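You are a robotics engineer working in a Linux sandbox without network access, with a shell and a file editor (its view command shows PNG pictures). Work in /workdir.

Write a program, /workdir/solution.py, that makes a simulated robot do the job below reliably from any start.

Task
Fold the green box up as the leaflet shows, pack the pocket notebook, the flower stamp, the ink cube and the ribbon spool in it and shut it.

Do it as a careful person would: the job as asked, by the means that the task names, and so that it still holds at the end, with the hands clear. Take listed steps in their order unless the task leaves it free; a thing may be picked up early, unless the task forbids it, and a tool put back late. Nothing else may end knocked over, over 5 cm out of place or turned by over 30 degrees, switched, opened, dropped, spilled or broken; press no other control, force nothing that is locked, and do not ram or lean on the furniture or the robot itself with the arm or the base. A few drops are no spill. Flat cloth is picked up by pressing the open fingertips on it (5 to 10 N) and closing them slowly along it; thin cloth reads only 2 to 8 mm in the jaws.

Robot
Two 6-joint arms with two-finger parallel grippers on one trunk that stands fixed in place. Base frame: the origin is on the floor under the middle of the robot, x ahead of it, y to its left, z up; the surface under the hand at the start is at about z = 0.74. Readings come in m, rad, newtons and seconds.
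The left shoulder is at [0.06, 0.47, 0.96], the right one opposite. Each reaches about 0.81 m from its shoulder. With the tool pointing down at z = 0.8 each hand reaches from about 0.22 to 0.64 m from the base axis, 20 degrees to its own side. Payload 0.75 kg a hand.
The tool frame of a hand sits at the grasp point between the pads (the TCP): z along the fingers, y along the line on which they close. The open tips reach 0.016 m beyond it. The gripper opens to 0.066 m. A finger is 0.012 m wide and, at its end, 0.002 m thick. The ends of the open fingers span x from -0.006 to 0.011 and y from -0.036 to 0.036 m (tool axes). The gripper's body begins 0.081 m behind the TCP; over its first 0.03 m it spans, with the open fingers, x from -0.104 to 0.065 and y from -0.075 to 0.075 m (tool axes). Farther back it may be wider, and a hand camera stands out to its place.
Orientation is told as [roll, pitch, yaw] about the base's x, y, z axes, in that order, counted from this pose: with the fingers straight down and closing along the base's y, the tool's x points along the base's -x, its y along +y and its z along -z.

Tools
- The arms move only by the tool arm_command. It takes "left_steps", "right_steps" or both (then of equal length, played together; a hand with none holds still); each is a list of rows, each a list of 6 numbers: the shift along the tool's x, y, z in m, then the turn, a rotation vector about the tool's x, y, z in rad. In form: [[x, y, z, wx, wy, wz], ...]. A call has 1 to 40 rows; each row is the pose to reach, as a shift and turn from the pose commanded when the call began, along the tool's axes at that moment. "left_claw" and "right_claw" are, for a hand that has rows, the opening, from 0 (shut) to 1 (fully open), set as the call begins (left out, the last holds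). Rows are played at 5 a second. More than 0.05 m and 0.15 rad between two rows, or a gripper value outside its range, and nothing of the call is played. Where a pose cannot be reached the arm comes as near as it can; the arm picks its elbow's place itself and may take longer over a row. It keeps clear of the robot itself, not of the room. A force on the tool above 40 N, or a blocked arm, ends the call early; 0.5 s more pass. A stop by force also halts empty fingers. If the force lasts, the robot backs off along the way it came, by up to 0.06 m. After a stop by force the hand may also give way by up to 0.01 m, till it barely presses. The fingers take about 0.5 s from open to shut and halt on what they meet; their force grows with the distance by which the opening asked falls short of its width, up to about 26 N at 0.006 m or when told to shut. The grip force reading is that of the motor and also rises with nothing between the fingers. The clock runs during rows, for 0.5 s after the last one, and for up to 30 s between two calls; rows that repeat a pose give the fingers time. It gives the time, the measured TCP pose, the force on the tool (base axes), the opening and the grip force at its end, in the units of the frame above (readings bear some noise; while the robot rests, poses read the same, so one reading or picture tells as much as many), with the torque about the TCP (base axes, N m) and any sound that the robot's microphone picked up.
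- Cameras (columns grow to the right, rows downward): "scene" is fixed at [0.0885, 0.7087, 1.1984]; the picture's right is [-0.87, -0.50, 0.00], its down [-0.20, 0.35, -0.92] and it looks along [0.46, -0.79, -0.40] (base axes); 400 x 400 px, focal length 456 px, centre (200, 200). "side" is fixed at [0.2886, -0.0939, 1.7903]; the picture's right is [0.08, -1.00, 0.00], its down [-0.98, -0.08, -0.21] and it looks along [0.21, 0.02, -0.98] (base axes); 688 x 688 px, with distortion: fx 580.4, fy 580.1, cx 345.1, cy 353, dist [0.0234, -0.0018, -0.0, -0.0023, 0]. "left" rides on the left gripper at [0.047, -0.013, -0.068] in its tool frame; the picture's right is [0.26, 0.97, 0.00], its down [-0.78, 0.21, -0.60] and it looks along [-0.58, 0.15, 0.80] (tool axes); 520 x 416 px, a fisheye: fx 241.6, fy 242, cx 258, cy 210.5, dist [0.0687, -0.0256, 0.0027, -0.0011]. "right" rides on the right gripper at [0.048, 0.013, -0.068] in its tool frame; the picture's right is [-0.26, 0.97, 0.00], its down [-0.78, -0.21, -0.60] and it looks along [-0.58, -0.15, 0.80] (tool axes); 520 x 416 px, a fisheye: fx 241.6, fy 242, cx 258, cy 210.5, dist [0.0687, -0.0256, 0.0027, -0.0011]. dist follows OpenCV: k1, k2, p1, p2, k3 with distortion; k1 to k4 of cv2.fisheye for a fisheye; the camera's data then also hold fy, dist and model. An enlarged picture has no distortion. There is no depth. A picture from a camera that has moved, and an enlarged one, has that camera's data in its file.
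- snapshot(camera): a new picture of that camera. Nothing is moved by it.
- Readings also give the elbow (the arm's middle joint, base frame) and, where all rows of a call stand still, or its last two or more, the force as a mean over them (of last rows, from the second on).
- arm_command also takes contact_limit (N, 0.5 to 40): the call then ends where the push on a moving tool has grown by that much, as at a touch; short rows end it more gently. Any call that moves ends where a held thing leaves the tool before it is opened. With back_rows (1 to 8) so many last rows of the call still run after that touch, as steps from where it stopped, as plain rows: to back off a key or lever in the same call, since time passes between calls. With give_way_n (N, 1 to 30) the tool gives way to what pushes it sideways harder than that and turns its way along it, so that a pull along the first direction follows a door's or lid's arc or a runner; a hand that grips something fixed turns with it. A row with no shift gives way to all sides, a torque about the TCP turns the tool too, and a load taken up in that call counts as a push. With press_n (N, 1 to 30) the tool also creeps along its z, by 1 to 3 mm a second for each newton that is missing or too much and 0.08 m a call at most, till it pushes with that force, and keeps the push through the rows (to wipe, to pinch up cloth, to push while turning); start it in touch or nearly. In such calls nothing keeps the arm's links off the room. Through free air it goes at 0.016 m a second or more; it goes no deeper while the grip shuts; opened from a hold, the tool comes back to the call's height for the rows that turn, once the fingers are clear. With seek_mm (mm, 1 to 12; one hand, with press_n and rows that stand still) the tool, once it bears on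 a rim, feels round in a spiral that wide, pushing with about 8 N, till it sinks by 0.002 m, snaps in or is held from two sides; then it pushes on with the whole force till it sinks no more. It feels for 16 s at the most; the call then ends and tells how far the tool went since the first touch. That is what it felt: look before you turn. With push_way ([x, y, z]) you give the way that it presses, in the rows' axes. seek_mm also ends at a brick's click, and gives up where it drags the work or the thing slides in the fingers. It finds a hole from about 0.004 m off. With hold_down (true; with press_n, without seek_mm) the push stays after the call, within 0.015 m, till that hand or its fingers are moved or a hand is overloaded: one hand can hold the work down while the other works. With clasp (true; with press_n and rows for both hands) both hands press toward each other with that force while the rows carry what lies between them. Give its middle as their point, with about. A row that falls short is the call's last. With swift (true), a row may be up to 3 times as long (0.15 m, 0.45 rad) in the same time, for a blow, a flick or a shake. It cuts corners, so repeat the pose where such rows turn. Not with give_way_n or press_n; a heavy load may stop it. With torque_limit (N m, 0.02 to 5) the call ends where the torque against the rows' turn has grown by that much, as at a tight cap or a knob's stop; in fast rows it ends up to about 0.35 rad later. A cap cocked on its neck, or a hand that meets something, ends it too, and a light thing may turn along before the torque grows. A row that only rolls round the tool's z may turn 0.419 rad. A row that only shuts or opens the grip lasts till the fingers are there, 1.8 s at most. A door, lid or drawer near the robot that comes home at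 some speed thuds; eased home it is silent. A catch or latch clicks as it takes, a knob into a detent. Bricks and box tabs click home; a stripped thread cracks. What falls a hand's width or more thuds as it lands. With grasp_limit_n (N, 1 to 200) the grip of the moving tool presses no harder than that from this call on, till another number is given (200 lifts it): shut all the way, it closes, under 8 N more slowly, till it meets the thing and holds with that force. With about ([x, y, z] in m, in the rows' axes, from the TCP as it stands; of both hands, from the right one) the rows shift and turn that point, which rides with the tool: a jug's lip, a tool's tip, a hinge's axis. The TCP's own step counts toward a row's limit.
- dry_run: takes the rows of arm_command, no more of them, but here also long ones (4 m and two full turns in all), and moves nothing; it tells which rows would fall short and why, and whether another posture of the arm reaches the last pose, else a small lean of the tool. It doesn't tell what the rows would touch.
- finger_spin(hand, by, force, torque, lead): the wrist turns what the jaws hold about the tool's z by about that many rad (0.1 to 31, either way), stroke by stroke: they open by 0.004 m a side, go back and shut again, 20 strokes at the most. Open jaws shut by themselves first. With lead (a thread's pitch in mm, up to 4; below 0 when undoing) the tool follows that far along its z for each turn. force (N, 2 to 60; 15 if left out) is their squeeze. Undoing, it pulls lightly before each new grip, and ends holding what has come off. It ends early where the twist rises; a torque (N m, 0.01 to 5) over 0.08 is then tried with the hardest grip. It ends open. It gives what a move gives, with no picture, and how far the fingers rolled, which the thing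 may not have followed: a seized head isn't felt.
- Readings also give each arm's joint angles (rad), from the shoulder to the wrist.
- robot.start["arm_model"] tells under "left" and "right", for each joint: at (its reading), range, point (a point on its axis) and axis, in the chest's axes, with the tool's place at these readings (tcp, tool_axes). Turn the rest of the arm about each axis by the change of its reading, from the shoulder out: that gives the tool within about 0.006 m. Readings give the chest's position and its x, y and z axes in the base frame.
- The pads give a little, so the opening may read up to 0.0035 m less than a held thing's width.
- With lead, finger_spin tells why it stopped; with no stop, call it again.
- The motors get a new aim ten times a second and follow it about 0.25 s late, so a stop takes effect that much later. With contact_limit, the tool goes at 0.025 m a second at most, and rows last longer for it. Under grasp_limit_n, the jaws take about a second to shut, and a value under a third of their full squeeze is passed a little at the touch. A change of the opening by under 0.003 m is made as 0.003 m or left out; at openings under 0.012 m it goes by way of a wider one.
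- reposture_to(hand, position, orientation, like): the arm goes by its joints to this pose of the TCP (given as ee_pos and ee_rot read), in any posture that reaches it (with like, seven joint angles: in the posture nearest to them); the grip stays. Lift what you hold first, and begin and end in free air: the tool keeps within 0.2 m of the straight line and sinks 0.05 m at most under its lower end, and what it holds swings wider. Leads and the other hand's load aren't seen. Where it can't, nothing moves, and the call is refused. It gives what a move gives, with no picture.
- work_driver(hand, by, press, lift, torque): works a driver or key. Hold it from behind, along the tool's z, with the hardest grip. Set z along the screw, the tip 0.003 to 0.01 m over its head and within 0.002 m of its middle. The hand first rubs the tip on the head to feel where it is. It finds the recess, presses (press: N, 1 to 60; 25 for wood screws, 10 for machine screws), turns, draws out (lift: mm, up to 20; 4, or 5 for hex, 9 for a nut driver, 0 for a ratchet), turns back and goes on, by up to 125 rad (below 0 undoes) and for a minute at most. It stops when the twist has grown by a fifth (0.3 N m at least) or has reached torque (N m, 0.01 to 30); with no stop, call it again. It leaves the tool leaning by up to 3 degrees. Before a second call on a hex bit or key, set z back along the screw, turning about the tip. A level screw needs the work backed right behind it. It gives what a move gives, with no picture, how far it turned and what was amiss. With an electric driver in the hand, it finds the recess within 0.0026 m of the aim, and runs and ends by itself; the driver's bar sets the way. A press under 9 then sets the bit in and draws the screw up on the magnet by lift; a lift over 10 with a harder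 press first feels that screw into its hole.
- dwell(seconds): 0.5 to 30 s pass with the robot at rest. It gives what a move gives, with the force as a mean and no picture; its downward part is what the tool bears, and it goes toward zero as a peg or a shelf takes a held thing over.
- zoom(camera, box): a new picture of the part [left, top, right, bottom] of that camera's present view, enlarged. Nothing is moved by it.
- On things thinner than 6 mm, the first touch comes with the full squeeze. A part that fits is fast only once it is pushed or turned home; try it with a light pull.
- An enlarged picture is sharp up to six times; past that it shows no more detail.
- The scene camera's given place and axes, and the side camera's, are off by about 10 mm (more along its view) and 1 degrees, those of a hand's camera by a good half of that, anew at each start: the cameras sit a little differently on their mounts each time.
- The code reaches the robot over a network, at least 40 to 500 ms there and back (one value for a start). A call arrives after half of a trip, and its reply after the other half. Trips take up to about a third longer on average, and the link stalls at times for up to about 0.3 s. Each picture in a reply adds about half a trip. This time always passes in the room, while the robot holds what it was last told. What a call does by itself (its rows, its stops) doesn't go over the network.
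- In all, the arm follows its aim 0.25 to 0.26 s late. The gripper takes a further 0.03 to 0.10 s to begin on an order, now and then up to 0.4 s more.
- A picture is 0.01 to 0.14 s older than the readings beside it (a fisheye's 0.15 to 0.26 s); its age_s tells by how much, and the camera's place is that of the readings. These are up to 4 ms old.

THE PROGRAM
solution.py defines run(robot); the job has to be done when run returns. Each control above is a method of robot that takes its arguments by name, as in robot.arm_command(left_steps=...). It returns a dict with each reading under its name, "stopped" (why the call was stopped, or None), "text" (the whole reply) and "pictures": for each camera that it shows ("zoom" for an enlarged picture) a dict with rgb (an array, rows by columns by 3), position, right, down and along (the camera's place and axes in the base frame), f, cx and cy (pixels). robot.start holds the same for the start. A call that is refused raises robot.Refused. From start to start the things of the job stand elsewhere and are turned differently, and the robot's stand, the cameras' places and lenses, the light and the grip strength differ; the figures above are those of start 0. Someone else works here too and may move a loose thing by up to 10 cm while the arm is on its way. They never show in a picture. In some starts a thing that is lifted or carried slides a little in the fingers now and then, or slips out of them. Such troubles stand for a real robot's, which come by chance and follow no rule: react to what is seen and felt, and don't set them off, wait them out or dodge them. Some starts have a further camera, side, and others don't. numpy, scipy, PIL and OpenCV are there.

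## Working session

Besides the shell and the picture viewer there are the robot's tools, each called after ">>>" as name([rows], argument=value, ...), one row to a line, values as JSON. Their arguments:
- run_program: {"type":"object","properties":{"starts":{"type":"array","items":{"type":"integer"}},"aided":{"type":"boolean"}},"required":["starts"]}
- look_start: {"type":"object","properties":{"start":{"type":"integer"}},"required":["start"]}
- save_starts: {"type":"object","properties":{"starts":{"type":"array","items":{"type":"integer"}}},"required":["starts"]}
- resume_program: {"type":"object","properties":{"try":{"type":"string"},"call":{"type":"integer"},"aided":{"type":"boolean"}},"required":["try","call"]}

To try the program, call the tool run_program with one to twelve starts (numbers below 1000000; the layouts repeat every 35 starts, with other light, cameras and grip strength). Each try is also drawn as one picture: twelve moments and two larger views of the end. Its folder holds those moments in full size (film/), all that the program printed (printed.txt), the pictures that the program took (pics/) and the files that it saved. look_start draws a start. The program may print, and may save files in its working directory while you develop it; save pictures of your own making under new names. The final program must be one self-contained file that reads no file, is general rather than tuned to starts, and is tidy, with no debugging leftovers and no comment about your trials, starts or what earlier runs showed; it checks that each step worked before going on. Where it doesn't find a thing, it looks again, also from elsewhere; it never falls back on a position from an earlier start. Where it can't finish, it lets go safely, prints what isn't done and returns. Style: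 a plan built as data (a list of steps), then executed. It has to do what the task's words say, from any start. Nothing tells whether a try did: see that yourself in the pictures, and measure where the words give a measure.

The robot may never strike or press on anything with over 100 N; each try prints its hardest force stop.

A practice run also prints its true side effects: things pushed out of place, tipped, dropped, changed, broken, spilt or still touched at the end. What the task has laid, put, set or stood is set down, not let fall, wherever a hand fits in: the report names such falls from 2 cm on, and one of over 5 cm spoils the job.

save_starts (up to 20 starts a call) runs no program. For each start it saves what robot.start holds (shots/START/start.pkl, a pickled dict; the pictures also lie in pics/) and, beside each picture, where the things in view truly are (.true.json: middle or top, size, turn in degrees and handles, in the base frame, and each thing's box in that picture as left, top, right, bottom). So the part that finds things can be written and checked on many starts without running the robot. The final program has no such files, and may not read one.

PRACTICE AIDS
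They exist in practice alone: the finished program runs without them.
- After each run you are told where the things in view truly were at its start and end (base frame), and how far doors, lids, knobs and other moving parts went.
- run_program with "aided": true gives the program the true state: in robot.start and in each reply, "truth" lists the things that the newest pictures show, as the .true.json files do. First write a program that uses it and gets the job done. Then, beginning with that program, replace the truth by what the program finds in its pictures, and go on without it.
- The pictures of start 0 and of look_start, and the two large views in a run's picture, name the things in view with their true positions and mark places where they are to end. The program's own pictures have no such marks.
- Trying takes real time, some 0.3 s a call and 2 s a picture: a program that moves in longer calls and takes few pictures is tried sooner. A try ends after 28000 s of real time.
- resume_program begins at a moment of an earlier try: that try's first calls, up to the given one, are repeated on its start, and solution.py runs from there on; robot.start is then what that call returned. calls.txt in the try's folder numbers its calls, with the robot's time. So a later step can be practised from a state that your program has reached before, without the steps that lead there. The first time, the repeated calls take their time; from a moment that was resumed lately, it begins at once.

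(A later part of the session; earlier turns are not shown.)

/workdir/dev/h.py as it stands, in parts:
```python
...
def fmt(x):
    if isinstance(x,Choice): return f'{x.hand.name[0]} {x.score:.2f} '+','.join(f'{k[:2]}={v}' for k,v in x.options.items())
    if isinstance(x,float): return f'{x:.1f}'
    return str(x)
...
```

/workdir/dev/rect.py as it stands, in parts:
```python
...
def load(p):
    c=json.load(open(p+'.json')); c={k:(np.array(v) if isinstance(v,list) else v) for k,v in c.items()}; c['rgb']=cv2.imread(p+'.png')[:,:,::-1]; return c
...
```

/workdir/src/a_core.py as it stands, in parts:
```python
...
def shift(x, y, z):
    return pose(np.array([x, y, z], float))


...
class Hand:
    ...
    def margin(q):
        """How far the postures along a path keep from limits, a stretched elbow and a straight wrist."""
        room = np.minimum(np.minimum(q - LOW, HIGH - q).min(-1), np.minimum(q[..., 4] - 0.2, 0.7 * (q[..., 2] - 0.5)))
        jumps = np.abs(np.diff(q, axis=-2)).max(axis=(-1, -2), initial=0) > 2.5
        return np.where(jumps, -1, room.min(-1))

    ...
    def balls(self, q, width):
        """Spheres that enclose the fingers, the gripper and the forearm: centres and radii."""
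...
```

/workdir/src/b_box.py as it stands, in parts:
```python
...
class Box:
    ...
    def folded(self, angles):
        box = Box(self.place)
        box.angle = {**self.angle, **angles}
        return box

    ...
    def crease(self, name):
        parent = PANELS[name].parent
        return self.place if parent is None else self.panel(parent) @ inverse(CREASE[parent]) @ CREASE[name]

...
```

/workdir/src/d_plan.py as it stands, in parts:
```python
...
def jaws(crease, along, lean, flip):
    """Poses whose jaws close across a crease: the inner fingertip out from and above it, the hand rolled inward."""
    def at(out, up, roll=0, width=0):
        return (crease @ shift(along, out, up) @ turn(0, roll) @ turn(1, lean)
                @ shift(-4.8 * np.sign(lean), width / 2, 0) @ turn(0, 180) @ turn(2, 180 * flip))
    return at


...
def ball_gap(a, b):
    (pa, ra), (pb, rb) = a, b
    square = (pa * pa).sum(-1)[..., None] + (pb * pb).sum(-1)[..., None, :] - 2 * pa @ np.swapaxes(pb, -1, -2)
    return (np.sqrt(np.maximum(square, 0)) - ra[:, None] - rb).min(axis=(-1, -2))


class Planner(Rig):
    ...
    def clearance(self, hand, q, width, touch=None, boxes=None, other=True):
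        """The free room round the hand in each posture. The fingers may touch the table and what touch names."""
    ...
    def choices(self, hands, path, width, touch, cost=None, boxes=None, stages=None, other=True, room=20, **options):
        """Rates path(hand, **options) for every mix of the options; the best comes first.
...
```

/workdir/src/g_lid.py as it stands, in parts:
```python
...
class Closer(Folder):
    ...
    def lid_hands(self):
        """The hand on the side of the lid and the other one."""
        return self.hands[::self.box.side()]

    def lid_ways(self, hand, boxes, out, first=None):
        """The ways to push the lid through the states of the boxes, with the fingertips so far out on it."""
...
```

>>> run_program(starts=[1,2,14,23,28,32], aided=true)

```text
start 1: the program ran to its end; ended at 433 s after 255 calls; force stops 0; side effects: none; picture: runs/098_start1/film.png
truly, at the start (base frame, m): green box middle [0.408, -0.031, 0.741], turned 31.0 degrees; pocket notebook middle [0.575, 0.264, 0.748], turned 57.0 degrees; green box inside top [0.407, -0.029, 0.743], turned 31.0 degrees; flower stamp middle [0.51, 0.414, 0.75], turned 90.0 degrees; ink cube middle [0.26, -0.429, 0.75], turned -89.0 degrees; ribbon spool middle [0.278, -0.313, 0.749], turned -107.0 degrees; green box lid middle [0.303, 0.146, 0.741], turned to -0.0 degrees (shut 90.0, open 0.0); green box back wall middle [0.354, 0.06, 0.741], turned to -0.0 degrees (shut 90.0, open 0.0); green box right lid wing middle [0.388, 0.199, 0.741], turned to 0.0 degrees (shut 90.0, open 0.0); green box left side middle [0.313, -0.087, 0.741], turned to 0.0 degrees (shut 90.0, open 0.0); green box left lid wing middle [0.216, 0.098, 0.741], turned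 to 0.0 degrees (shut 90.0, open 0.0); green box left front ear middle [0.368, -0.179, 0.741], turned to -0.0 degrees (shut 90.0, open 0.0); green box lid flap middle [0.255, 0.228, 0.741], turned to 0.0 degrees (shut 90.0, open 0.0); green box right back ear middle [0.449, 0.115, 0.741], turned to 0.0 degrees (shut 90.0, open 0.0); green box left back ear middle [0.26, 0.003, 0.741], turned to 0.0 degrees (shut 90.0, open 0.0); green box front wall middle [0.461, -0.121, 0.741], turned to -0.0 degrees (shut 90.0, open 0.0)
truly, at the end (base frame, m): green box middle [0.409, -0.082, 0.742], turned 6.0 degrees; pocket notebook middle [0.575, 0.264, 0.748], turned 57.0 degrees; green box inside top [0.408, -0.081, 0.743], turned 6.0 degrees; flower stamp middle [0.51, 0.414, 0.75], turned 90.0 degrees; ink cube middle [0.26, -0.429, 0.75], turned -89.0 degrees; ribbon spool middle [0.278, -0.313, 0.749], turned -107.0 degrees
truly, parts that move: green box lid turns from 90 (shut) to 0 (open) degrees: -0 at the start, -0 to -0 on the way, 0 at the end; green box back wall turns from 90 (shut) to 0 (open) degrees: -0 at the start, -0 to -0 on the way, -0 at the end; green box right lid wing turns from 90 (shut) to 0 (open) degrees: 0 at the start, 0 to 0.3 on the way, 0.3 at the end; green box left side turns from 90 (shut) to 0 (open) degrees: 0 at the start, 0 to 0.3 on the way, 0.3 at the end; green box left lid wing turns from 90 (shut) to 0 (open) degrees: 0 at the start, 0 to 0.4 on the way, 0.4 at the end; green box left front ear turns from 90 (shut) to 0 (open) degrees: -0 at the start, -0 to -0 on the way, 0 at the end; green box lid flap turns from 90 (shut) to 0 (open) degrees: 0 at the start, 0 to 0.2 on the way, 0.2 at the end; green box right back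 ear turns from 90 (shut) to 0 (open) degrees: 0 at the start, 0 to 0.2 on the way, 0.2 at the end
#0 find the box and the things [0 p0 0s real 0 cpu 1]
  survey 79 (415,-32,30.8) err(-0.0,0.0,0.0) 
  table [ 215. -725.] leaflet (668,-54,-18.0) ['scene', 'side'] {'pn': '(580,263,57.0)', 'rs': '(286,-315,78.0)', 'fs': '(517,414,1.5)', 'ic': '(268,-431,1.5)'}
#1 slide the blank to the middle [79 p26 148s real 168 cpu 39]
  slide (410,-80,0.0)
  way 81 l 0.94 sp=205,le=10,sp=0
  way 81 r 0.94 sp=0,le=10,sp=135
  look 109 (419,-76,15.9) err(-0.2,0.4,0.0) 
  slide (410,-80,0.0)
  way 111 l 0.94 sp=205,le=10,sp=0
  way 111 r 0.94 sp=0,le=10,sp=90
  look 143 (416,-83,10.6) err(-0.1,-0.3,-0.1) 
  slide (410,-80,0.0)
  way 145 l 0.94 sp=205,le=10,sp=0
  way 145 r 0.94 sp=0,le=10,sp=45
  look 177 (416,-83,8.5) err(-0.1,0.1,-0.0) 
  slide (410,-80,0.0)
  way 179 l 0.94 sp=205,le=10,sp=0
  way 179 r 0.94 sp=0,le=10,sp=45
  look 211 (416,-84,6.8) err(-0.1,0.1,-0.0) 
  slide (410,-80,0.0)
  way 213 l 0.94 sp=205,le=10,sp=0
  way 213 r 0.94 sp=0,le=10,sp=45
  look 245 (416,-83,5.7) err(-0.1,-0.1,-0.0) 
GAVE UP slide the blank to the middle
end [255 p71 433s real 345 cpu 63]

start 2: the program ran to its end; ended at 557 s after 275 calls; force stops 0; side effects: none; picture: runs/098_start2/film.png
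truly, at the start (base frame, m): green box middle [0.414, -0.011, 0.741], turned -153.0 degrees; pocket notebook middle [0.523, 0.348, 0.748], turned -67.0 degrees; green box inside top [0.415, -0.013, 0.743], turned -153.0 degrees; flower stamp middle [0.306, 0.419, 0.75], turned 101.0 degrees; ink cube middle [0.567, -0.36, 0.75], turned -135.0 degrees; ribbon spool middle [0.344, -0.246, 0.749], turned 75.0 degrees; green box inner wall middle [0.342, 0.13, 0.741], turned to 0.0 degrees (shut 90.0, open 0.0); green box wall top middle [0.354, 0.106, 0.741], turned to -0.0 degrees (shut 90.0, open 0.0); green box front wall middle [0.366, 0.082, 0.741], turned to -0.0 degrees (shut 90.0, open 0.0); green box right front ear middle [0.267, 0.034, 0.741], turned to -0.0 degrees (shut 90.0, open 0.0); green box left front ear middle [0.463, 0.134, 0.741], turned to -0.0 degrees (shut 90.0, open 0.0); green box right back ear middle [0.364, -0.155, 0.741], turned to 0.0 degrees (shut 90.0, open 0.0); green box right side middle [0.316, -0.061, 0.741], turned to 0.0 degrees (shut 90.0, open 0.0); green box back wall middle [0.462, -0.105, 0.741], turned to -0.0 degrees (shut 90.0, open 0.0); green box right lid wing middle [0.42, -0.242, 0.741], turned to 0.0 degrees (shut 90.0, open 0.0); green box left side middle [0.512, 0.039, 0.741], turned to 0.0 degrees (shut 90.0, open 0.0)
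truly, at the end (base frame, m): green box middle [0.406, 0.076, 0.742], turned -174.0 degrees; pocket notebook middle [0.523, 0.348, 0.748], turned -67.0 degrees; green box inside top [0.406, 0.074, 0.743], turned -174.0 degrees; flower stamp middle [0.306, 0.419, 0.75], turned 101.0 degrees; ink cube middle [0.567, -0.36, 0.75], turned -135.0 degrees; ribbon spool middle [0.376, -0.498, 0.749], turned -8.0 degrees
truly, parts that move: green box inner wall turns from 90 (shut) to 0 (open) degrees: 0 at the start, 0 to 0 on the way, -0 at the end; green box wall top turns from 90 (shut) to 0 (open) degrees: -0 at the start, -0 to -0 on the way, -0 at the end; green box front wall turns from 90 (shut) to 0 (open) degrees: -0 at the start, -0 to -0 on the way, 0 at the end; green box right front ear turns from 90 (shut) to 0 (open) degrees: -0 at the start, -0 to -0 on the way, 0 at the end; green box left front ear turns from 90 (shut) to 0 (open) degrees: -0 at the start, -0 to -0 on the way, 0 at the end; green box right back ear turns from 90 (shut) to 0 (open) degrees: 0 at the start, 0 to 0.3 on the way, 0.3 at the end; green box right side turns from 90 (shut) to 0 (open) degrees: 0 at the start, 0 to 0.3 on the way, 0.3 at the end; green box back wall turns from 90 (shut) to 0 (open) degrees: -0 at the start, -0.1 to -0 on the way, -0 at the end
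#0 find the box and the things [0 p0 0s real 0 cpu 1]
  survey 80 (415,-11,-152.8) err(0.0,0.0,-0.0) 
  table [ 200. -730.] leaflet (698,-78,3.0) ['scene', 'side'] {'pn': '(524,348,112.5)', 'rs': '(345,-246,22.5)', 'fs': '(306,419,-76.5)', 'ic': '(569,-360,46.5)'}
#1 slide the blank to the middle [80 p26 170s real 186 cpu 40]
  aside ribbon spool
  way 82 r 0.97 go=0,si=60,le=0,fl=0
  things 86 rs(344,-246,-96.1) err(-0.1,0.5,-6)
  things 101 rs(376,-499,-22.6) err(-0.3,-0.6,0)
  slide (410,80,180.0)
  way 101 r 0.94 sp=205,le=10,sp=0
  way 101 l 0.94 sp=0,le=10,sp=90
  look 131 (402,58,-167.1) err(0.1,0.1,0.1) 
  slide (410,80,180.0)
  way 133 r 0.94 sp=205,le=10,sp=0
  way 133 l 0.94 sp=0,le=10,sp=90
  look 165 (404,74,-172.4) err(0.0,0.0,-0.0) 
  slide (410,80,180.0)
  way 167 r 0.94 sp=205,le=10,sp=0
  way 167 l 0.94 sp=0,le=10,sp=90
  look 199 (405,75,-172.6) err(0.0,-0.3,0.1) 
  slide (410,80,180.0)
  way 201 r 0.94 sp=205,le=10,sp=0
  way 201 l 0.94 sp=0,le=10,sp=90
  look 233 (406,75,-173.0) err(0.1,0.3,0.1) 
  slide (410,80,180.0)
  way 235 r 0.94 sp=205,le=10,sp=0
  way 235 l 0.94 sp=0,le=10,sp=90
  look 267 (407,76,-173.5) err(-0.0,0.1,0.1) 
GAVE UP slide the blank to the middle
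end [275 p73 557s real 413 cpu 63]

start 14: the program ran to its end; ended at 406 s after 202 calls; force stops 0; side effects: none; picture: runs/098_start14/film.png
truly, at the start (base frame, m): green box middle [0.312, -0.069, 0.741], turned -174.0 degrees; pocket notebook middle [0.444, 0.236, 0.748], turned -159.0 degrees; green box inside top [0.312, -0.071, 0.743], turned -174.0 degrees; flower stamp middle [0.572, 0.359, 0.75], turned 143.0 degrees; ink cube middle [0.454, -0.394, 0.75], turned 53.0 degrees; ribbon spool middle [0.358, -0.458, 0.749], turned 135.0 degrees; green box left lid wing middle [0.433, -0.266, 0.741], turned to 0.0 degrees (shut 90.0, open 0.0); green box wall top middle [0.298, 0.062, 0.741], turned to -0.0 degrees (shut 90.0, open 0.0); green box inner wall middle [0.295, 0.089, 0.741], turned to 0.0 degrees (shut 90.0, open 0.0); green box front wall middle [0.301, 0.036, 0.741], turned to -0.0 degrees (shut 90.0, open 0.0); green box left front ear middle [0.41, 0.049, 0.741], turned to -0.0 degrees (shut 90.0, open 0.0); green box lid flap middle [0.343, -0.368, 0.741], turned to 0.0 degrees (shut 90.0, open 0.0); green box lid middle [0.333, -0.273, 0.741], turned to 0.0 degrees (shut 90.0, open 0.0); green box left side middle [0.421, -0.058, 0.741], turned to 0.0 degrees (shut 90.0, open 0.0); green box right front ear middle [0.191, 0.026, 0.741], turned to -0.0 degrees (shut 90.0, open 0.0); green box left back ear middle [0.432, -0.162, 0.741], turned to 0.0 degrees (shut 90.0, open 0.0)
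truly, at the end (base frame, m): green box middle [0.414, 0.075, 0.741], turned -179.0 degrees; pocket notebook middle [0.39, 0.502, 0.748], turned -179.0 degrees; green box inside top [0.414, 0.073, 0.743], turned -179.0 degrees; flower stamp middle [0.572, 0.359, 0.75], turned 143.0 degrees; ink cube middle [0.454, -0.394, 0.75], turned 53.0 degrees; ribbon spool middle [0.358, -0.458, 0.749], turned 135.0 degrees
truly, parts that move: green box left lid wing turns from 90 (shut) to 0 (open) degrees: 0 at the start, 0 to 0.8 on the way, 0.8 at the end; green box wall top turns from 90 (shut) to 0 (open) degrees: -0 at the start, -0 to -0 on the way, -0 at the end; green box inner wall turns from 90 (shut) to 0 (open) degrees: 0 at the start, 0 to 0 on the way, -0 at the end; green box front wall turns from 90 (shut) to 0 (open) degrees: -0 at the start, -0 to 0.1 on the way, 0.1 at the end; green box left front ear turns from 90 (shut) to 0 (open) degrees: -0 at the start, -0 to -0 on the way, 0 at the end; green box lid flap turns from 90 (shut) to 0 (open) degrees: 0 at the start, 0 to 0.6 on the way, 0.6 at the end; green box lid turns from 90 (shut) to 0 (open) degrees: 0 at the start, 0 to 0.1 on the way, 0 at the end; green box left side turns from 90 (shut) to 0 (open) degrees: 0 at the start, 0 to 0.3 on the way, 0.3 at the end
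#0 find the box and the things [0 p0 0s real 0 cpu 1]
  survey 80 (305,-70,-173.6) err(0.0,0.0,-0.0) 
  table [ 145. -730.] leaflet (590,-108,-3.0) ['scene', 'side'] {'pn': '(436,236,22.5)', 'rs': '(355,-459,127.5)', 'fs': '(564,359,145.5)', 'ic': '(450,-395,54.0)'}
#1 slide the blank to the middle [80 p26 166s real 174 cpu 39]
  aside pocket notebook
  way 82 l 0.96 go=1,si=0,le=0,fl=1
  things 85 pn(444,237,-159.3) err(0.3,0.9,-0)
While trying to slide the blank to the middle: the jaws missed the pocket notebook.
  look 106 (305,-70,-173.6) err(-0.2,0.3,-0.0) 
  aside pocket notebook
  way 110 l 0.96 go=1,si=0,le=0,fl=1
  things 115 pn(519,270,17.7) err(-0.2,-0.2,-1)
  way 115 l 0.97 go=0,si=0,le=0,fl=1
  things 118 pn(519,270,17.7) err(0.4,0.1,-1)
  things 128 pn(389,503,1.2) err(-0.8,1.4,0)
  slide (410,80,180.0)
  way 128 r 0.65 sp=160,le=10,sp=0
  way 128 l 0.94 sp=-50,le=10,sp=225
  look 158 (398,60,-179.0) err(-0.6,-0.3,0.0) 
  slide (410,80,180.0)
  way 160 r 0.94 sp=205,le=10,sp=0
  way 160 l 0.94 sp=0,le=10,sp=90
  look 192 (407,75,-178.7) err(-0.6,-0.1,0.2) 
end [202 p56 406s real 311 cpu 54]

start 23: the program ran to its end; ended at 467 s after 241 calls; force stops 0; side effects: none; picture: runs/098_start23/film.png
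truly, at the start (base frame, m): green box middle [0.46, 0.202, 0.741], turned 166.0 degrees; pocket notebook middle [0.336, 0.552, 0.748], turned -100.0 degrees; green box inside top [0.46, 0.201, 0.743], turned 166.0 degrees; flower stamp middle [0.264, 0.331, 0.75], turned 171.0 degrees; ink cube middle [0.341, -0.353, 0.75], turned 53.0 degrees; ribbon spool middle [0.343, -0.23, 0.749], turned 56.0 degrees; green box lid flap middle [0.388, -0.09, 0.741], turned to 0.0 degrees (shut 90.0, open 0.0); green box lid middle [0.411, 0.003, 0.741], turned to 0.0 degrees (shut 90.0, open 0.0); green box right lid wing middle [0.313, 0.024, 0.741], turned to 0.0 degrees (shut 90.0, open 0.0); green box left lid wing middle [0.508, -0.024, 0.741], turned to 0.0 degrees (shut 90.0, open 0.0); green box back wall middle [0.435, 0.1, 0.741], turned to -0.0 degrees (shut 90.0, open 0.0); green box right back ear middle [0.328, 0.127, 0.741], turned to 0.0 degrees (shut 90.0, open 0.0); green box right front ear middle [0.379, 0.333, 0.741], turned to -0.0 degrees (shut 90.0, open 0.0); green box right side middle [0.353, 0.229, 0.741], turned to 0.0 degrees (shut 90.0, open 0.0); green box front wall middle [0.485, 0.305, 0.741], turned to -0.0 degrees (shut 90.0, open 0.0); green box left back ear middle [0.542, 0.075, 0.741], turned to 0.0 degrees (shut 90.0, open 0.0)
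truly, at the end (base frame, m): green box middle [0.415, 0.083, 0.741], turned 177.0 degrees; pocket notebook middle [0.336, 0.552, 0.748], turned -100.0 degrees; green box inside top [0.415, 0.081, 0.743], turned 177.0 degrees; flower stamp middle [0.264, 0.331, 0.75], turned 171.0 degrees; ink cube middle [0.341, -0.353, 0.75], turned 53.0 degrees; ribbon spool middle [0.379, -0.499, 0.749], turned -27.0 degrees
truly, parts that move: green box lid flap turns from 90 (shut) to 0 (open) degrees: 0 at the start, 0 to 0.3 on the way, 0.3 at the end; green box lid turns from 90 (shut) to 0 (open) degrees: 0 at the start, 0 to 0 on the way, 0 at the end; green box right lid wing turns from 90 (shut) to 0 (open) degrees: 0 at the start, 0 to 0.3 on the way, 0.3 at the end; green box left lid wing turns from 90 (shut) to 0 (open) degrees: 0 at the start, 0 to 0.3 on the way, 0.3 at the end; green box back wall turns from 90 (shut) to 0 (open) degrees: -0 at the start, -0.1 to -0 on the way, -0 at the end; green box right back ear turns from 90 (shut) to 0 (open) degrees: 0 at the start, 0 to 0.1 on the way, 0.1 at the end; green box right front ear turns from 90 (shut) to 0 (open) degrees: -0 at the start, -0 to -0 on the way, 0 at the end; green box right side turns from 90 (shut) to 0 (open) degrees: 0 at the start, 0 to 0.2 on the way, 0.2 at the end
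#0 find the box and the things [0 p0 0s real 0 cpu 1]
  survey 80 (460,202,166.1) err(-0.0,0.0,0.0) 
  table [ 150. -640.] leaflet (620,-6,0.0) ['scene', 'side'] {'pn': '(336,551,81.0)', 'rs': '(342,-231,84.0)', 'fs': '(264,330,172.5)', 'ic': '(340,-355,55.5)'}
#1 slide the blank to the middle [80 p26 159s real 181 cpu 38]
  aside ribbon spool
  way 82 r 0.97 go=0,si=0,le=0,fl=0
  things 85 rs(344,-231,24.1) err(0.9,-0.7,-2)
  things 101 rs(381,-500,0.1) err(1.6,-0.6,-3)
  slide (410,80,180.0)
  way 101 r 0.94 sp=205,le=10,sp=0
  way 101 l 0.94 sp=0,le=10,sp=225
  look 131 (427,94,173.4) err(0.2,-0.3,0.0) 
  slide (410,80,180.0)
  way 133 r 0.94 sp=205,le=10,sp=0
  way 133 l 0.94 sp=0,le=10,sp=90
  look 165 (418,84,175.7) err(0.3,-0.1,0.1) 
  slide (410,80,180.0)
  way 167 r 0.94 sp=205,le=10,sp=0
  way 167 l 0.94 sp=0,le=10,sp=90
  look 199 (415,83,176.2) err(0.1,-0.0,0.2) 
  slide (410,80,180.0)
  way 201 r 0.94 sp=205,le=10,sp=0
  way 201 l 0.94 sp=0,le=10,sp=90
  look 233 (415,82,176.8) err(0.4,0.3,0.0) 
end [241 p64 467s real 364 cpu 57]

start 28: the program ran to its end; ended at 438 s after 253 calls; force stops 0; side effects: none; picture: runs/098_start28/film.png
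truly, at the start (base frame, m): green box middle [0.443, -0.07, 0.741], turned -9.0 degrees; pocket notebook middle [0.247, 0.379, 0.748], turned -100.0 degrees; green box inside top [0.443, -0.069, 0.743], turned -9.0 degrees; flower stamp middle [0.226, 0.24, 0.75], turned -166.0 degrees; ink cube middle [0.23, -0.429, 0.75], turned 38.0 degrees; ribbon spool middle [0.316, -0.374, 0.749], turned 111.0 degrees; green box inner wall middle [0.417, -0.227, 0.741], turned to 0.0 degrees (shut 90.0, open 0.0); green box wall top middle [0.422, -0.201, 0.741], turned to -0.0 degrees (shut 90.0, open 0.0); green box left front ear middle [0.317, -0.159, 0.741], turned to -0.0 degrees (shut 90.0, open 0.0); green box front wall middle [0.426, -0.174, 0.741], turned to -0.0 degrees (shut 90.0, open 0.0); green box left back ear middle [0.351, 0.051, 0.741], turned to 0.0 degrees (shut 90.0, open 0.0); green box left side middle [0.334, -0.053, 0.741], turned to 0.0 degrees (shut 90.0, open 0.0); green box left lid wing middle [0.378, 0.151, 0.741], turned to 0.0 degrees (shut 90.0, open 0.0); green box right front ear middle [0.534, -0.194, 0.741], turned to -0.0 degrees (shut 90.0, open 0.0); green box back wall middle [0.46, 0.033, 0.741], turned to -0.0 degrees (shut 90.0, open 0.0); green box lid middle [0.476, 0.132, 0.741], turned to 0.0 degrees (shut 90.0, open 0.0)
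truly, at the end (base frame, m): green box middle [0.409, -0.078, 0.741], turned -4.0 degrees; pocket notebook middle [0.247, 0.379, 0.748], turned -100.0 degrees; green box inside top [0.409, -0.077, 0.743], turned -4.0 degrees; flower stamp middle [0.226, 0.24, 0.75], turned -166.0 degrees; ink cube middle [0.23, -0.429, 0.75], turned 38.0 degrees; ribbon spool middle [0.316, -0.374, 0.749], turned 111.0 degrees
truly, parts that move: green box inner wall turns from 90 (shut) to 0 (open) degrees: 0 at the start, 0 to 0 on the way, 0 at the end; green box wall top turns from 90 (shut) to 0 (open) degrees: -0 at the start, -0 to -0 on the way, 0 at the end; green box left front ear turns from 90 (shut) to 0 (open) degrees: -0 at the start, -0 to -0 on the way, 0 at the end; green box front wall turns from 90 (shut) to 0 (open) degrees: -0 at the start, -0 to 0.1 on the way, 0 at the end; green box left back ear turns from 90 (shut) to 0 (open) degrees: 0 at the start, 0 to 0.2 on the way, 0.2 at the end; green box left side turns from 90 (shut) to 0 (open) degrees: 0 at the start, 0 to 0.1 on the way, 0.1 at the end; green box left lid wing turns from 90 (shut) to 0 (open) degrees: 0 at the start, 0 to 0.2 on the way, 0.2 at the end; green box right front ear turns from 90 (shut) to 0 (open) degrees: -0 at the start, -0 to -0 on the way, 0 at the end
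#0 find the box and the things [0 p0 0s real 0 cpu 1]
  survey 79 (443,-71,-9.6) err(0.0,0.0,0.0) 
  table [ 155. -735.] leaflet (602,-102,-12.0) ['scene', 'side'] {'pn': '(248,377,81.0)', 'rs': '(314,-375,-172.5)', 'fs': '(226,241,-166.5)', 'ic': '(230,-427,-145.5)'}
#1 slide the blank to the middle [79 p26 150s real 174 cpu 39]
  slide (410,-80,0.0)
  way 81 l 0.94 sp=205,le=10,sp=0
  way 81 r 0.94 sp=0,le=10,sp=45
  look 109 (416,-76,-6.0) err(-0.1,0.4,-0.1) 
  slide (410,-80,0.0)
  way 111 l 0.94 sp=205,le=10,sp=0
  way 111 r 0.94 sp=0,le=10,sp=45
  look 143 (410,-78,-4.7) err(-0.2,0.1,-0.1) 
  slide (410,-80,0.0)
  way 145 l 0.94 sp=205,le=10,sp=0
  way 145 r 0.94 sp=0,le=10,sp=45
  look 177 (409,-78,-4.4) err(-0.1,0.4,-0.0) 
  slide (410,-80,0.0)
  way 179 l 0.94 sp=205,le=10,sp=0
  way 179 r 0.94 sp=0,le=10,sp=45
  look 211 (409,-79,-4.3) err(0.2,0.3,-0.0) 
  slide (410,-80,0.0)
  way 213 l 0.94 sp=205,le=10,sp=0
  way 213 r 0.94 sp=0,le=10,sp=45
  look 245 (409,-79,-4.1) err(-0.2,0.0,-0.1) 
GAVE UP slide the blank to the middle
end [253 p71 438s real 360 cpu 63]

start 32: the program ran to its end; ended at 355 s after 204 calls; force stops 0; side effects: none; picture: runs/098_start32/film.png
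truly, at the start (base frame, m): green box middle [0.41, 0.154, 0.741], turned -11.0 degrees; pocket notebook middle [0.597, 0.552, 0.748], turned -105.0 degrees; green box inside top [0.411, 0.155, 0.743], turned -11.0 degrees; flower stamp middle [0.687, 0.296, 0.75], turned 118.0 degrees; ink cube middle [0.429, -0.323, 0.75], turned 155.0 degrees; ribbon spool middle [0.432, -0.14, 0.749], turned 78.0 degrees; green box left back ear middle [0.322, 0.277, 0.741], turned to 0.0 degrees (shut 90.0, open 0.0); green box left side middle [0.302, 0.174, 0.741], turned to 0.0 degrees (shut 90.0, open 0.0); green box back wall middle [0.43, 0.257, 0.741], turned to -0.0 degrees (shut 90.0, open 0.0); green box left lid wing middle [0.351, 0.377, 0.741], turned to 0.0 degrees (shut 90.0, open 0.0); green box lid middle [0.449, 0.355, 0.741], turned to 0.0 degrees (shut 90.0, open 0.0); green box left front ear middle [0.282, 0.069, 0.741], turned to -0.0 degrees (shut 90.0, open 0.0); green box front wall middle [0.391, 0.05, 0.741], turned to -0.0 degrees (shut 90.0, open 0.0); green box right back ear middle [0.538, 0.236, 0.741], turned to 0.0 degrees (shut 90.0, open 0.0); green box right side middle [0.518, 0.133, 0.741], turned to 0.0 degrees (shut 90.0, open 0.0); green box wall top middle [0.386, 0.024, 0.741], turned to -0.0 degrees (shut 90.0, open 0.0)
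truly, at the end (base frame, m): green box middle [0.365, -0.074, 0.741], turned -3.0 degrees; pocket notebook middle [0.597, 0.552, 0.748], turned -105.0 degrees; green box inside top [0.365, -0.072, 0.743], turned -3.0 degrees; flower stamp middle [0.687, 0.296, 0.75], turned 118.0 degrees; ink cube middle [0.429, -0.323, 0.75], turned 155.0 degrees; ribbon spool middle [0.376, -0.499, 0.749], turned -3.0 degrees
truly, parts that move: green box left back ear turns from 90 (shut) to 0 (open) degrees: 0 at the start, 0 to 0.2 on the way, 0.2 at the end; green box left side turns from 90 (shut) to 0 (open) degrees: 0 at the start, 0 to 0.2 on the way, 0.2 at the end; green box back wall turns from 90 (shut) to 0 (open) degrees: -0 at the start, -0 to -0 on the way, 0 at the end; green box left lid wing turns from 90 (shut) to 0 (open) degrees: 0 at the start, 0 to 0.4 on the way, 0.4 at the end; green box lid turns from 90 (shut) to 0 (open) degrees: 0 at the start, 0 to 0 on the way, -0 at the end; green box left front ear turns from 90 (shut) to 0 (open) degrees: -0 at the start, -0 to 0.1 on the way, 0.1 at the end; green box front wall turns from 90 (shut) to 0 (open) degrees: -0 at the start, -0 to 0.1 on the way, 0.1 at the end; green box right back ear turns from 90 (shut) to 0 (open) degrees: 0 at the start, 0 to 0.2 on the way, 0.2 at the end
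#0 find the box and the things [0 p0 0s real 0 cpu 1]
  survey 79 (407,153,-10.7) err(0.0,0.0,0.0) 
  table [ 250. -625.] leaflet (590,18,-15.0) ['scene', 'side'] {'pn': '(594,550,75.0)', 'rs': '(430,-141,21.0)', 'fs': '(685,296,-153.0)', 'ic': '(427,-324,-114.0)'}
#1 slide the blank to the middle [79 p26 141s real 165 cpu 38]
  aside ribbon spool
  way 81 r 0.97 go=0,si=60,le=0,fl=0
  things 84 rs(432,-140,-39.1) err(0.1,0.2,3)
  things 98 rs(378,-500,-156.1) err(1.7,-0.5,-3)
  slide (365,-80,0.0)
  way 98 l 0.94 sp=205,le=10,sp=0
  way 98 r 0.94 sp=-155,le=10,sp=0
  look 128 (369,-28,-6.2) err(-0.3,-0.0,0.2) 
  slide (365,-80,0.0)
  way 130 l 0.94 sp=205,le=10,sp=0
  way 130 r 0.94 sp=0,le=10,sp=45
  look 162 (363,-68,-4.2) err(0.2,-0.2,0.1) 
  slide (365,-80,0.0)
  way 164 l 0.94 sp=205,le=10,sp=0
  way 164 r 0.94 sp=0,le=10,sp=45
  look 196 (362,-75,-3.0) err(0.0,-0.1,0.1) 
end [204 p55 355s real 298 cpu 53]
```

```bash
cd /workdir; grep -A1 -B1 "drag:21\|drag:20" runs/098_start1/trace.txt | grep "drag" | grep -v "anchor\|travel\|approach\|park" | cut -c1-170 | sed -n 1,16p; echo;  grep "drag" runs/098_start32/trace.txt | grep -v "anchor\|travel\|approach\|park" | cut -c1-170 | sed -n 8,12p; grep -n "put:\|see_thing" runs/098_start14/trace.txt | head -12 | cut -c1-170
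```

```text
115 223s press:32<drag:193 | l [-1 206 2] m[-1 1 0] F[2 0 12] w0 g22 | r* [-2 -156 2] m[-2 -1 0] F[1 3 13] w0 g23
116 229s drag:194<slide:228 | l* [-36 -34 2] m[1 1 0] F[-4 9 10] w0 g21 | r* [20 -387 -2] m[-11 2 -4] F[-1 9 4] w0 g23
117 230s let_up:35<drag:198 | l* [1 206 3] m[1 1 0] F[-6 8 4] w0 g21 | r [-10 -151 -2] m[-10 4 -4] F[1 10 4] w0 g22
118 231s let_up:36<drag:198 | l* [-2 206 76] m[-2 1 -1] F[-1 0 -6] w0 g21 | r [-10 -152 -1] m[-10 3 -4] F[2 8 5] w0 g23
119 232s let_up:35<drag:198 | l [-2 206 76] m[-2 1 -1] F[-1 0 -6] w0 g22 | r* [-4 -158 0] m[-4 -3 -3] F[4 2 -6] w0 g23
47:86 199s put:129<put_aside:168 | l* [-162 -290 25] m[2 1 1] F[-1 2 3] w66 g0
48:87 201s settle:350<put:130 | l* [-164 -292 22] m[0 -1 -2] F[3 -2 2] w66 g0
49:88 202s settle:350<put:130 | l* [-164 -292 23] m[0 -2 -1] F[6 -5 1] w66 g0
50:89 203s settle:350<put:130 | l* [-164 -290 25] m[0 1 1] F[1 0 -5] w66 g0
51:90 205s put:131<put_aside:168 | l* [-167 -288 7] m[-3 2 2] F[1 0 3] w66 g0
52:91 206s settle:350<put:134 | l* [-164 -290 5] m[0 0 0] F[-2 0 2] w66 g0
53:92 210s put:135<put_aside:168 | l* [-162 -291 3] m[2 -1 -1] F[0 0 3] w0 g6
70:119 254s put:129<put_aside:168 | l* [-241 -316 23] m[1 0 -1] F[-1 2 3] w66 g0
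71:120 255s settle:350<put:130 | l* [-242 -315 24] m[0 0 -1] F[10 -6 2] w66 g0
72:121 257s put:131<put_aside:168 | l* [-243 -315 6] m[-1 1 1] F[1 -1 3] w66 g0
73:122 260s put:135<put_aside:168 | l* [-244 -314 5] m[-2 1 1] F[-2 1 4] w54 g19
74:123 264s put:141<put_aside:168 | l* [-138 -559 18] m[-1 0 0] F[-5 1 -6] w54 g19
```

```bash
cd /workdir; for s in 1 32 28; do grep -B1 -A1 "s drag:194" runs/098_start$s/trace.txt | cut -c1-150 | head -11; echo; done
```

```text
96 195s press:32<drag:193 | l [0 207 2] m[0 2 0] F[1 0 13] w0 g20 | r* [-2 -1 2] m[-2 -1 0] F[-7 -2 14] w0 g20
97 199s drag:194<slide:228 | l* [73 138 2] m[-3 0 0] F[-5 12 11] w0 g20 | r* [-30 -41 2] m[-1 -2 0] F[10 5 9] w0 g20
98 200s let_up:35<drag:198 | l* [-2 203 2] m[-2 -2 0] F[-8 7 5] w0 g20 | r [0 -3 2] m[0 -3 0] F[6 9 9] w0 g21
--
130 249s press:32<drag:193 | l [-2 207 2] m[-2 2 0] F[0 -1 12] w0 g20 | r* [-1 -1 2] m[-1 -1 0] F[4 3 13] w0 g20
131 251s drag:194<slide:228 | l* [40 195 2] m[-6 -1 0] F[-10 9 12] w0 g20 | r* [-9 -6 2] m[1 -5 0] F[12 3 8] w0 g21
132 252s let_up:35<drag:198 | l* [-3 203 2] m[-3 -2 0] F[-6 6 4] w0 g21 | r [2 -5 2] m[2 -5 0] F[9 6 8] w0 g21
--
164 300s press:32<drag:193 | l [-1 206 2] m[-1 1 0] F[0 -1 12] w0 g20 | r* [-2 -1 2] m[-2 -1 0] F[2 2 14] w0 g20
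165 302s drag:194<slide:228 | l* [27 204 2] m[-5 -2 0] F[-11 8 11] w0 g20 | r* [-3 -1 2] m[3 -6 0] F[9 0 9] w0 g21
166 303s let_up:35<drag:198 | l* [-4 202 2] m[-4 -3 0] F[-7 5 5] w0 g20 | r [4 -5 2] m[4 -5 0] F[8 3 10] w0 g20

115 223s press:32<drag:193 | l [-1 206 2] m[-1 1 0] F[2 0 12] w0 g22 | r* [-2 -156 2] m[-2 -1 0] F[1 3 13] w0 g23
116 229s drag:194<slide:228 | l* [-36 -34 2] m[1 1 0] F[-4 9 10] w0 g21 | r* [20 -387 -2] m[-11 2 -4] F[-1 9 4] w0 g23
117 230s let_up:35<drag:198 | l* [1 206 3] m[1 1 0] F[-6 8 4] w0 g21 | r [-10 -151 -2] m[-10 4 -4] F[1 10 4] w0 g22
--
149 275s press:32<drag:193 | l [0 207 2] m[0 2 0] F[4 -3 11] w0 g24 | r* [-2 -3 1] m[-2 -3 -1] F[-1 -2 13] w0 g24
150 277s drag:194<slide:228 | l* [-19 156 2] m[2 4 0] F[-4 9 10] w0 g24 | r* [-4 -51 1] m[-6 1 -1] F[2 11 9] w0 g24
151 278s let_up:35<drag:198 | l* [2 208 2] m[2 3 0] F[-5 8 4] w0 g25 | r [-6 1 1] m[-6 1 -1] F[3 9 9] w0 g24
--
183 324s press:32<drag:193 | l [0 206 2] m[0 1 0] F[3 -3 11] w0 g24 | r* [-2 -2 1] m[-2 -2 -1] F[-3 -3 12] w0 g23
184 326s drag:194<slide:228 | l* [-7 199 2] m[6 6 0] F[9 0 10] w0 g23 | r* [-2 -11 1] m[-5 1 -1] F[1 10 9] w0 g23
185 327s let_up:35<drag:198 | l* [6 211 2] m[6 6 0] F[1 2 2] w0 g24 | r [-5 1 1] m[-5 1 -1] F[3 10 9] w0 g23

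96 199s press:32<drag:193 | l [-1 207 2] m[-1 2 -1] F[-1 0 12] w0 g26 | r* [-2 -4 2] m[-2 -4 -1] F[0 0 16] w0 g24
97 201s drag:194<slide:228 | l* [-62 196 2] m[3 8 -1] F[10 -2 8] w0 g26 | r* [-31 -18 2] m[0 -3 0] F[9 10 8] w0 g24
98 202s let_up:35<drag:198 | l* [2 211 2] m[2 6 -1] F[2 -1 -4] w0 g26 | r [-1 -3 2] m[-1 -3 0] F[10 7 9] w0 g24
--
130 251s press:32<drag:193 | l [-2 205 2] m[-2 0 -1] F[-3 1 10] w0 g26 | r* [-1 -2 2] m[-1 -2 0] F[0 0 13] w0 g26
131 253s drag:194<slide:228 | l* [-25 204 1] m[2 5 -1] F[13 -4 8] w0 g26 | r* [-7 -6 2] m[-2 -1 0] F[8 10 9] w0 g26
132 254s let_up:35<drag:198 | l* [1 209 2] m[1 4 -1] F[1 0 -6] w0 g26 | r [-2 -1 2] m[-2 -1 0] F[9 7 8] w0 g26
--
164 302s press:32<drag:193 | l [-1 206 1] m[-1 1 -1] F[1 -1 11] w0 g24 | r* [-2 -1 2] m[-2 -1 0] F[0 1 11] w0 g23
165 305s drag:194<slide:228 | l* [-13 208 2] m[3 5 -1] F[12 -5 7] w0 g24 | r* [-2 -2 2] m[-3 0 0] F[-1 3 10] w0 g23
166 306s let_up:35<drag:198 | l* [-1 206 2] m[-1 1 -1] F[4 -4 -5] w0 g24 | r [-3 0 2] m[-3 0 0] F[-1 2 9] w0 g23
```

```bash
cd /workdir; cat dev/reh.py | head -40; python3 - <<'E'
import sys; sys.path.insert(0,'dev')
from h import *
class W(Packer):
    def __init__(s,f): vars(s).update(pickle.load(open(f,'rb')))
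w=W('runs/097_start0/state_1306.pkl')
hand,holder=w.lid_hands()
for x,y in ((410,-20),(410,-80),(380,-80),(440,-80),(365,-20)):
  w.box.place=shift(x,y,w.box.place[2,3]); w.things={}
  for end in (30,40,48):
    boxes=[w.box.folded({"back wall":a,"lid":b}) for a,b in [(30,4),(42,4),(66,9),(90,14),(90,end)]]
    way=w.lid_ways(hand,boxes,115)[0]; o=f'{x} {y} {end} lid {way.score:.2f}'
    for name in ('left side','right side','front wall'):
        def path(hand, along, lean, flip):
            T = jaws(w.box.crease(name), along, lean, flip)(-3 * (name in FRONT), 28)
            return [T @ shift(0, 0, -55), T]
        try:
            f=w.choices([holder], path, 24, FRONT if name in FRONT else [name],lambda along, lean, flip: 0.005 * abs(lean) + 0.001 * abs(along), boxes[-1:],other=False, room=15, along=range(-60, 61, 10),lean=(-60,-50, -40, -30, -15, 0, 15, 30, 40, 50,60), flip=(0, 1))
            others=hand.balls(way.postures,0)
            g=[ball_gap(holder.balls(h.postures[:,None],24),others).min() for h in f]
            i=np.argmax([min(h.score,gg/20) for h,gg in zip(f,g)]); h=f[i]
            o+=f' | {name} {fmt(h)} gap {g[i]:.0f} marg {holder.margin(h.postures):.2f} room {w.clearance(holder,h.postures,24,FRONT if name in FRONT else [name],boxes[-1:],False).min():.0f}'
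        except Trouble: pass
    print(o)
E
```

```text
import sys; sys.path.insert(0,'/workdir/dev')
from h import *
import h as H
def base_state():
    S=pickle.load(open('/workdir/runs/078_start0/state_78.pkl','rb')); w=Worker.__new__(Worker); vars(w).update(S); w.robot=w.cameras=None
    for hand in w.hands: hand.offsets*=0; hand.base=np.eye(4)
    w.truth=w.fresh={}
    return w
class Loud(Rehearsal):
    def choose(s,c): s.log.append(fmt(c[0])); return super().choose(c)
    def rate(s,a,args):
        s.log=[]
        try: getattr(s,a)(*args)
        except Trouble as t: s.worst=-1.; s.log.append(str(t))
        return s
if __name__=='__main__':
    w=base_state()
    for st in PLAN:
        t=time.time(); r=Loud(w).rate(st.action,st.arguments); print(f'{st.title}: {r.worst:.2f} {time.time()-t:.1f}s',r.log)
        w.box,w.things=r.box,r.things
410 -20 30 lid 1.00 | left side r 0.65 al=-30,le=-40,fl=0 gap 79 marg 0.29 room 13 | right side r 0.77 al=30,le=40,fl=1 gap 94 marg 0.34 room 16 | front wall r 0.79 al=60,le=30,fl=0 gap 75 marg 0.48 room 18
410 -20 40 lid 1.00 | left side r 0.03 al=-40,le=-50,fl=1 gap 77 marg 0.44 room 5 | right side r 0.24 al=40,le=40,fl=1 gap 84 marg 0.35 room 7 | front wall r 0.72 al=50,le=40,fl=0 gap 66 marg 0.52 room 15
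410 -20 48 lid 1.00 | left side r 0.29 al=-40,le=-50,fl=1 gap 68 marg 0.44 room 9 | right side r 0.43 al=40,le=40,fl=1 gap 71 marg 0.35 room 10 | front wall r 0.74 al=60,le=40,fl=0 gap 62 marg 0.53 room 17
410 -80 30 lid 1.00 | left side r 0.65 al=-30,le=-40,fl=0 gap 79 marg 0.34 room 13 | right side r 0.77 al=30,le=40,fl=1 gap 94 marg 0.42 room 16 | front wall r 0.79 al=60,le=30,fl=0 gap 75 marg 0.37 room 18
410 -80 40 lid 1.00 | left side r 0.03 al=-40,le=-50,fl=1 gap 77 marg 0.51 room 5 | right side r 0.24 al=40,le=40,fl=1 gap 84 marg 0.43 room 7 | front wall r 0.72 al=50,le=40,fl=0 gap 66 marg 0.44 room 15
410 -80 48 lid 1.00 | left side r 0.29 al=-40,le=-50,fl=1 gap 68 marg 0.51 room 9 | right side r 0.43 al=40,le=40,fl=1 gap 71 marg 0.43 room 10 | front wall r 0.74 al=60,le=40,fl=0 gap 62 marg 0.45 room 17
380 -80 30 lid 1.00 | left side r 0.65 al=-30,le=-40,fl=0 gap 79 marg 0.31 room 13 | right side r 0.77 al=30,le=40,fl=1 gap 94 marg 0.49 room 16 | front wall r 0.79 al=60,le=30,fl=0 gap 75 marg 0.38 room 18
380 -80 40 lid 1.00 | left side r 0.03 al=-40,le=-50,fl=1 gap 77 marg 0.42 room 5 | right side r 0.24 al=40,le=40,fl=1 gap 84 marg 0.50 room 7 | front wall r 0.66 al=60,le=30,fl=0 gap 60 marg 0.38 room 13
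380 -80 48 lid 1.00 | left side r 0.29 al=-40,le=-50,fl=1 gap 68 marg 0.42 room 9 | right side r 0.43 al=40,le=40,fl=1 gap 71 marg 0.50 room 10 | front wall r 0.11 al=30,le=50,fl=0 gap 60 marg 0.45 room 6
440 -80 30 lid 1.00 | left side r 0.65 al=-30,le=-40,fl=0 gap 79 marg 0.37 room 13 | right side r 0.77 al=30,le=40,fl=1 gap 94 marg 0.34 room 16 | front wall r 0.79 al=60,le=30,fl=0 gap 75 marg 0.36 room 18
440 -80 40 lid 1.00 | left side r 0.03 al=-40,le=-50,fl=1 gap 77 marg 0.53 room 5 | right side r 0.24 al=40,le=40,fl=1 gap 84 marg 0.36 room 7 | front wall r 0.72 al=50,le=40,fl=0 gap 66 marg 0.41 room 15
440 -80 48 lid 1.00 | left side r 0.29 al=-40,le=-50,fl=1 gap 68 marg 0.53 room 9 | right side r 0.43 al=40,le=40,fl=1 gap 71 marg 0.36 room 10 | front wall r 0.74 al=60,le=40,fl=0 gap 62 marg 0.42 room 17
365 -20 30 lid 1.00 | left side r 0.65 al=-30,le=-40,fl=0 gap 79 marg 0.23 room 13 | right side r 0.77 al=30,le=40,fl=1 gap 94 marg 0.44 room 16 | front wall r 0.79 al=60,le=30,fl=0 gap 75 marg 0.50 room 16
365 -20 40 lid 1.00 | left side r 0.03 al=-40,le=-50,fl=1 gap 77 marg 0.43 room 5 | right side r 0.24 al=40,le=40,fl=1 gap 84 marg 0.46 room 7 | front wall r 0.66 al=60,le=30,fl=0 gap 60 marg 0.50 room 13
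365 -20 48 lid 1.00 | left side r 0.29 al=-40,le=-50,fl=1 gap 68 marg 0.43 room 9 | right side r 0.43 al=40,le=40,fl=1 gap 71 marg 0.46 room 10 | front wall r -0.12 al=10,le=60,fl=0 gap 61 marg 0.44 room 3
```

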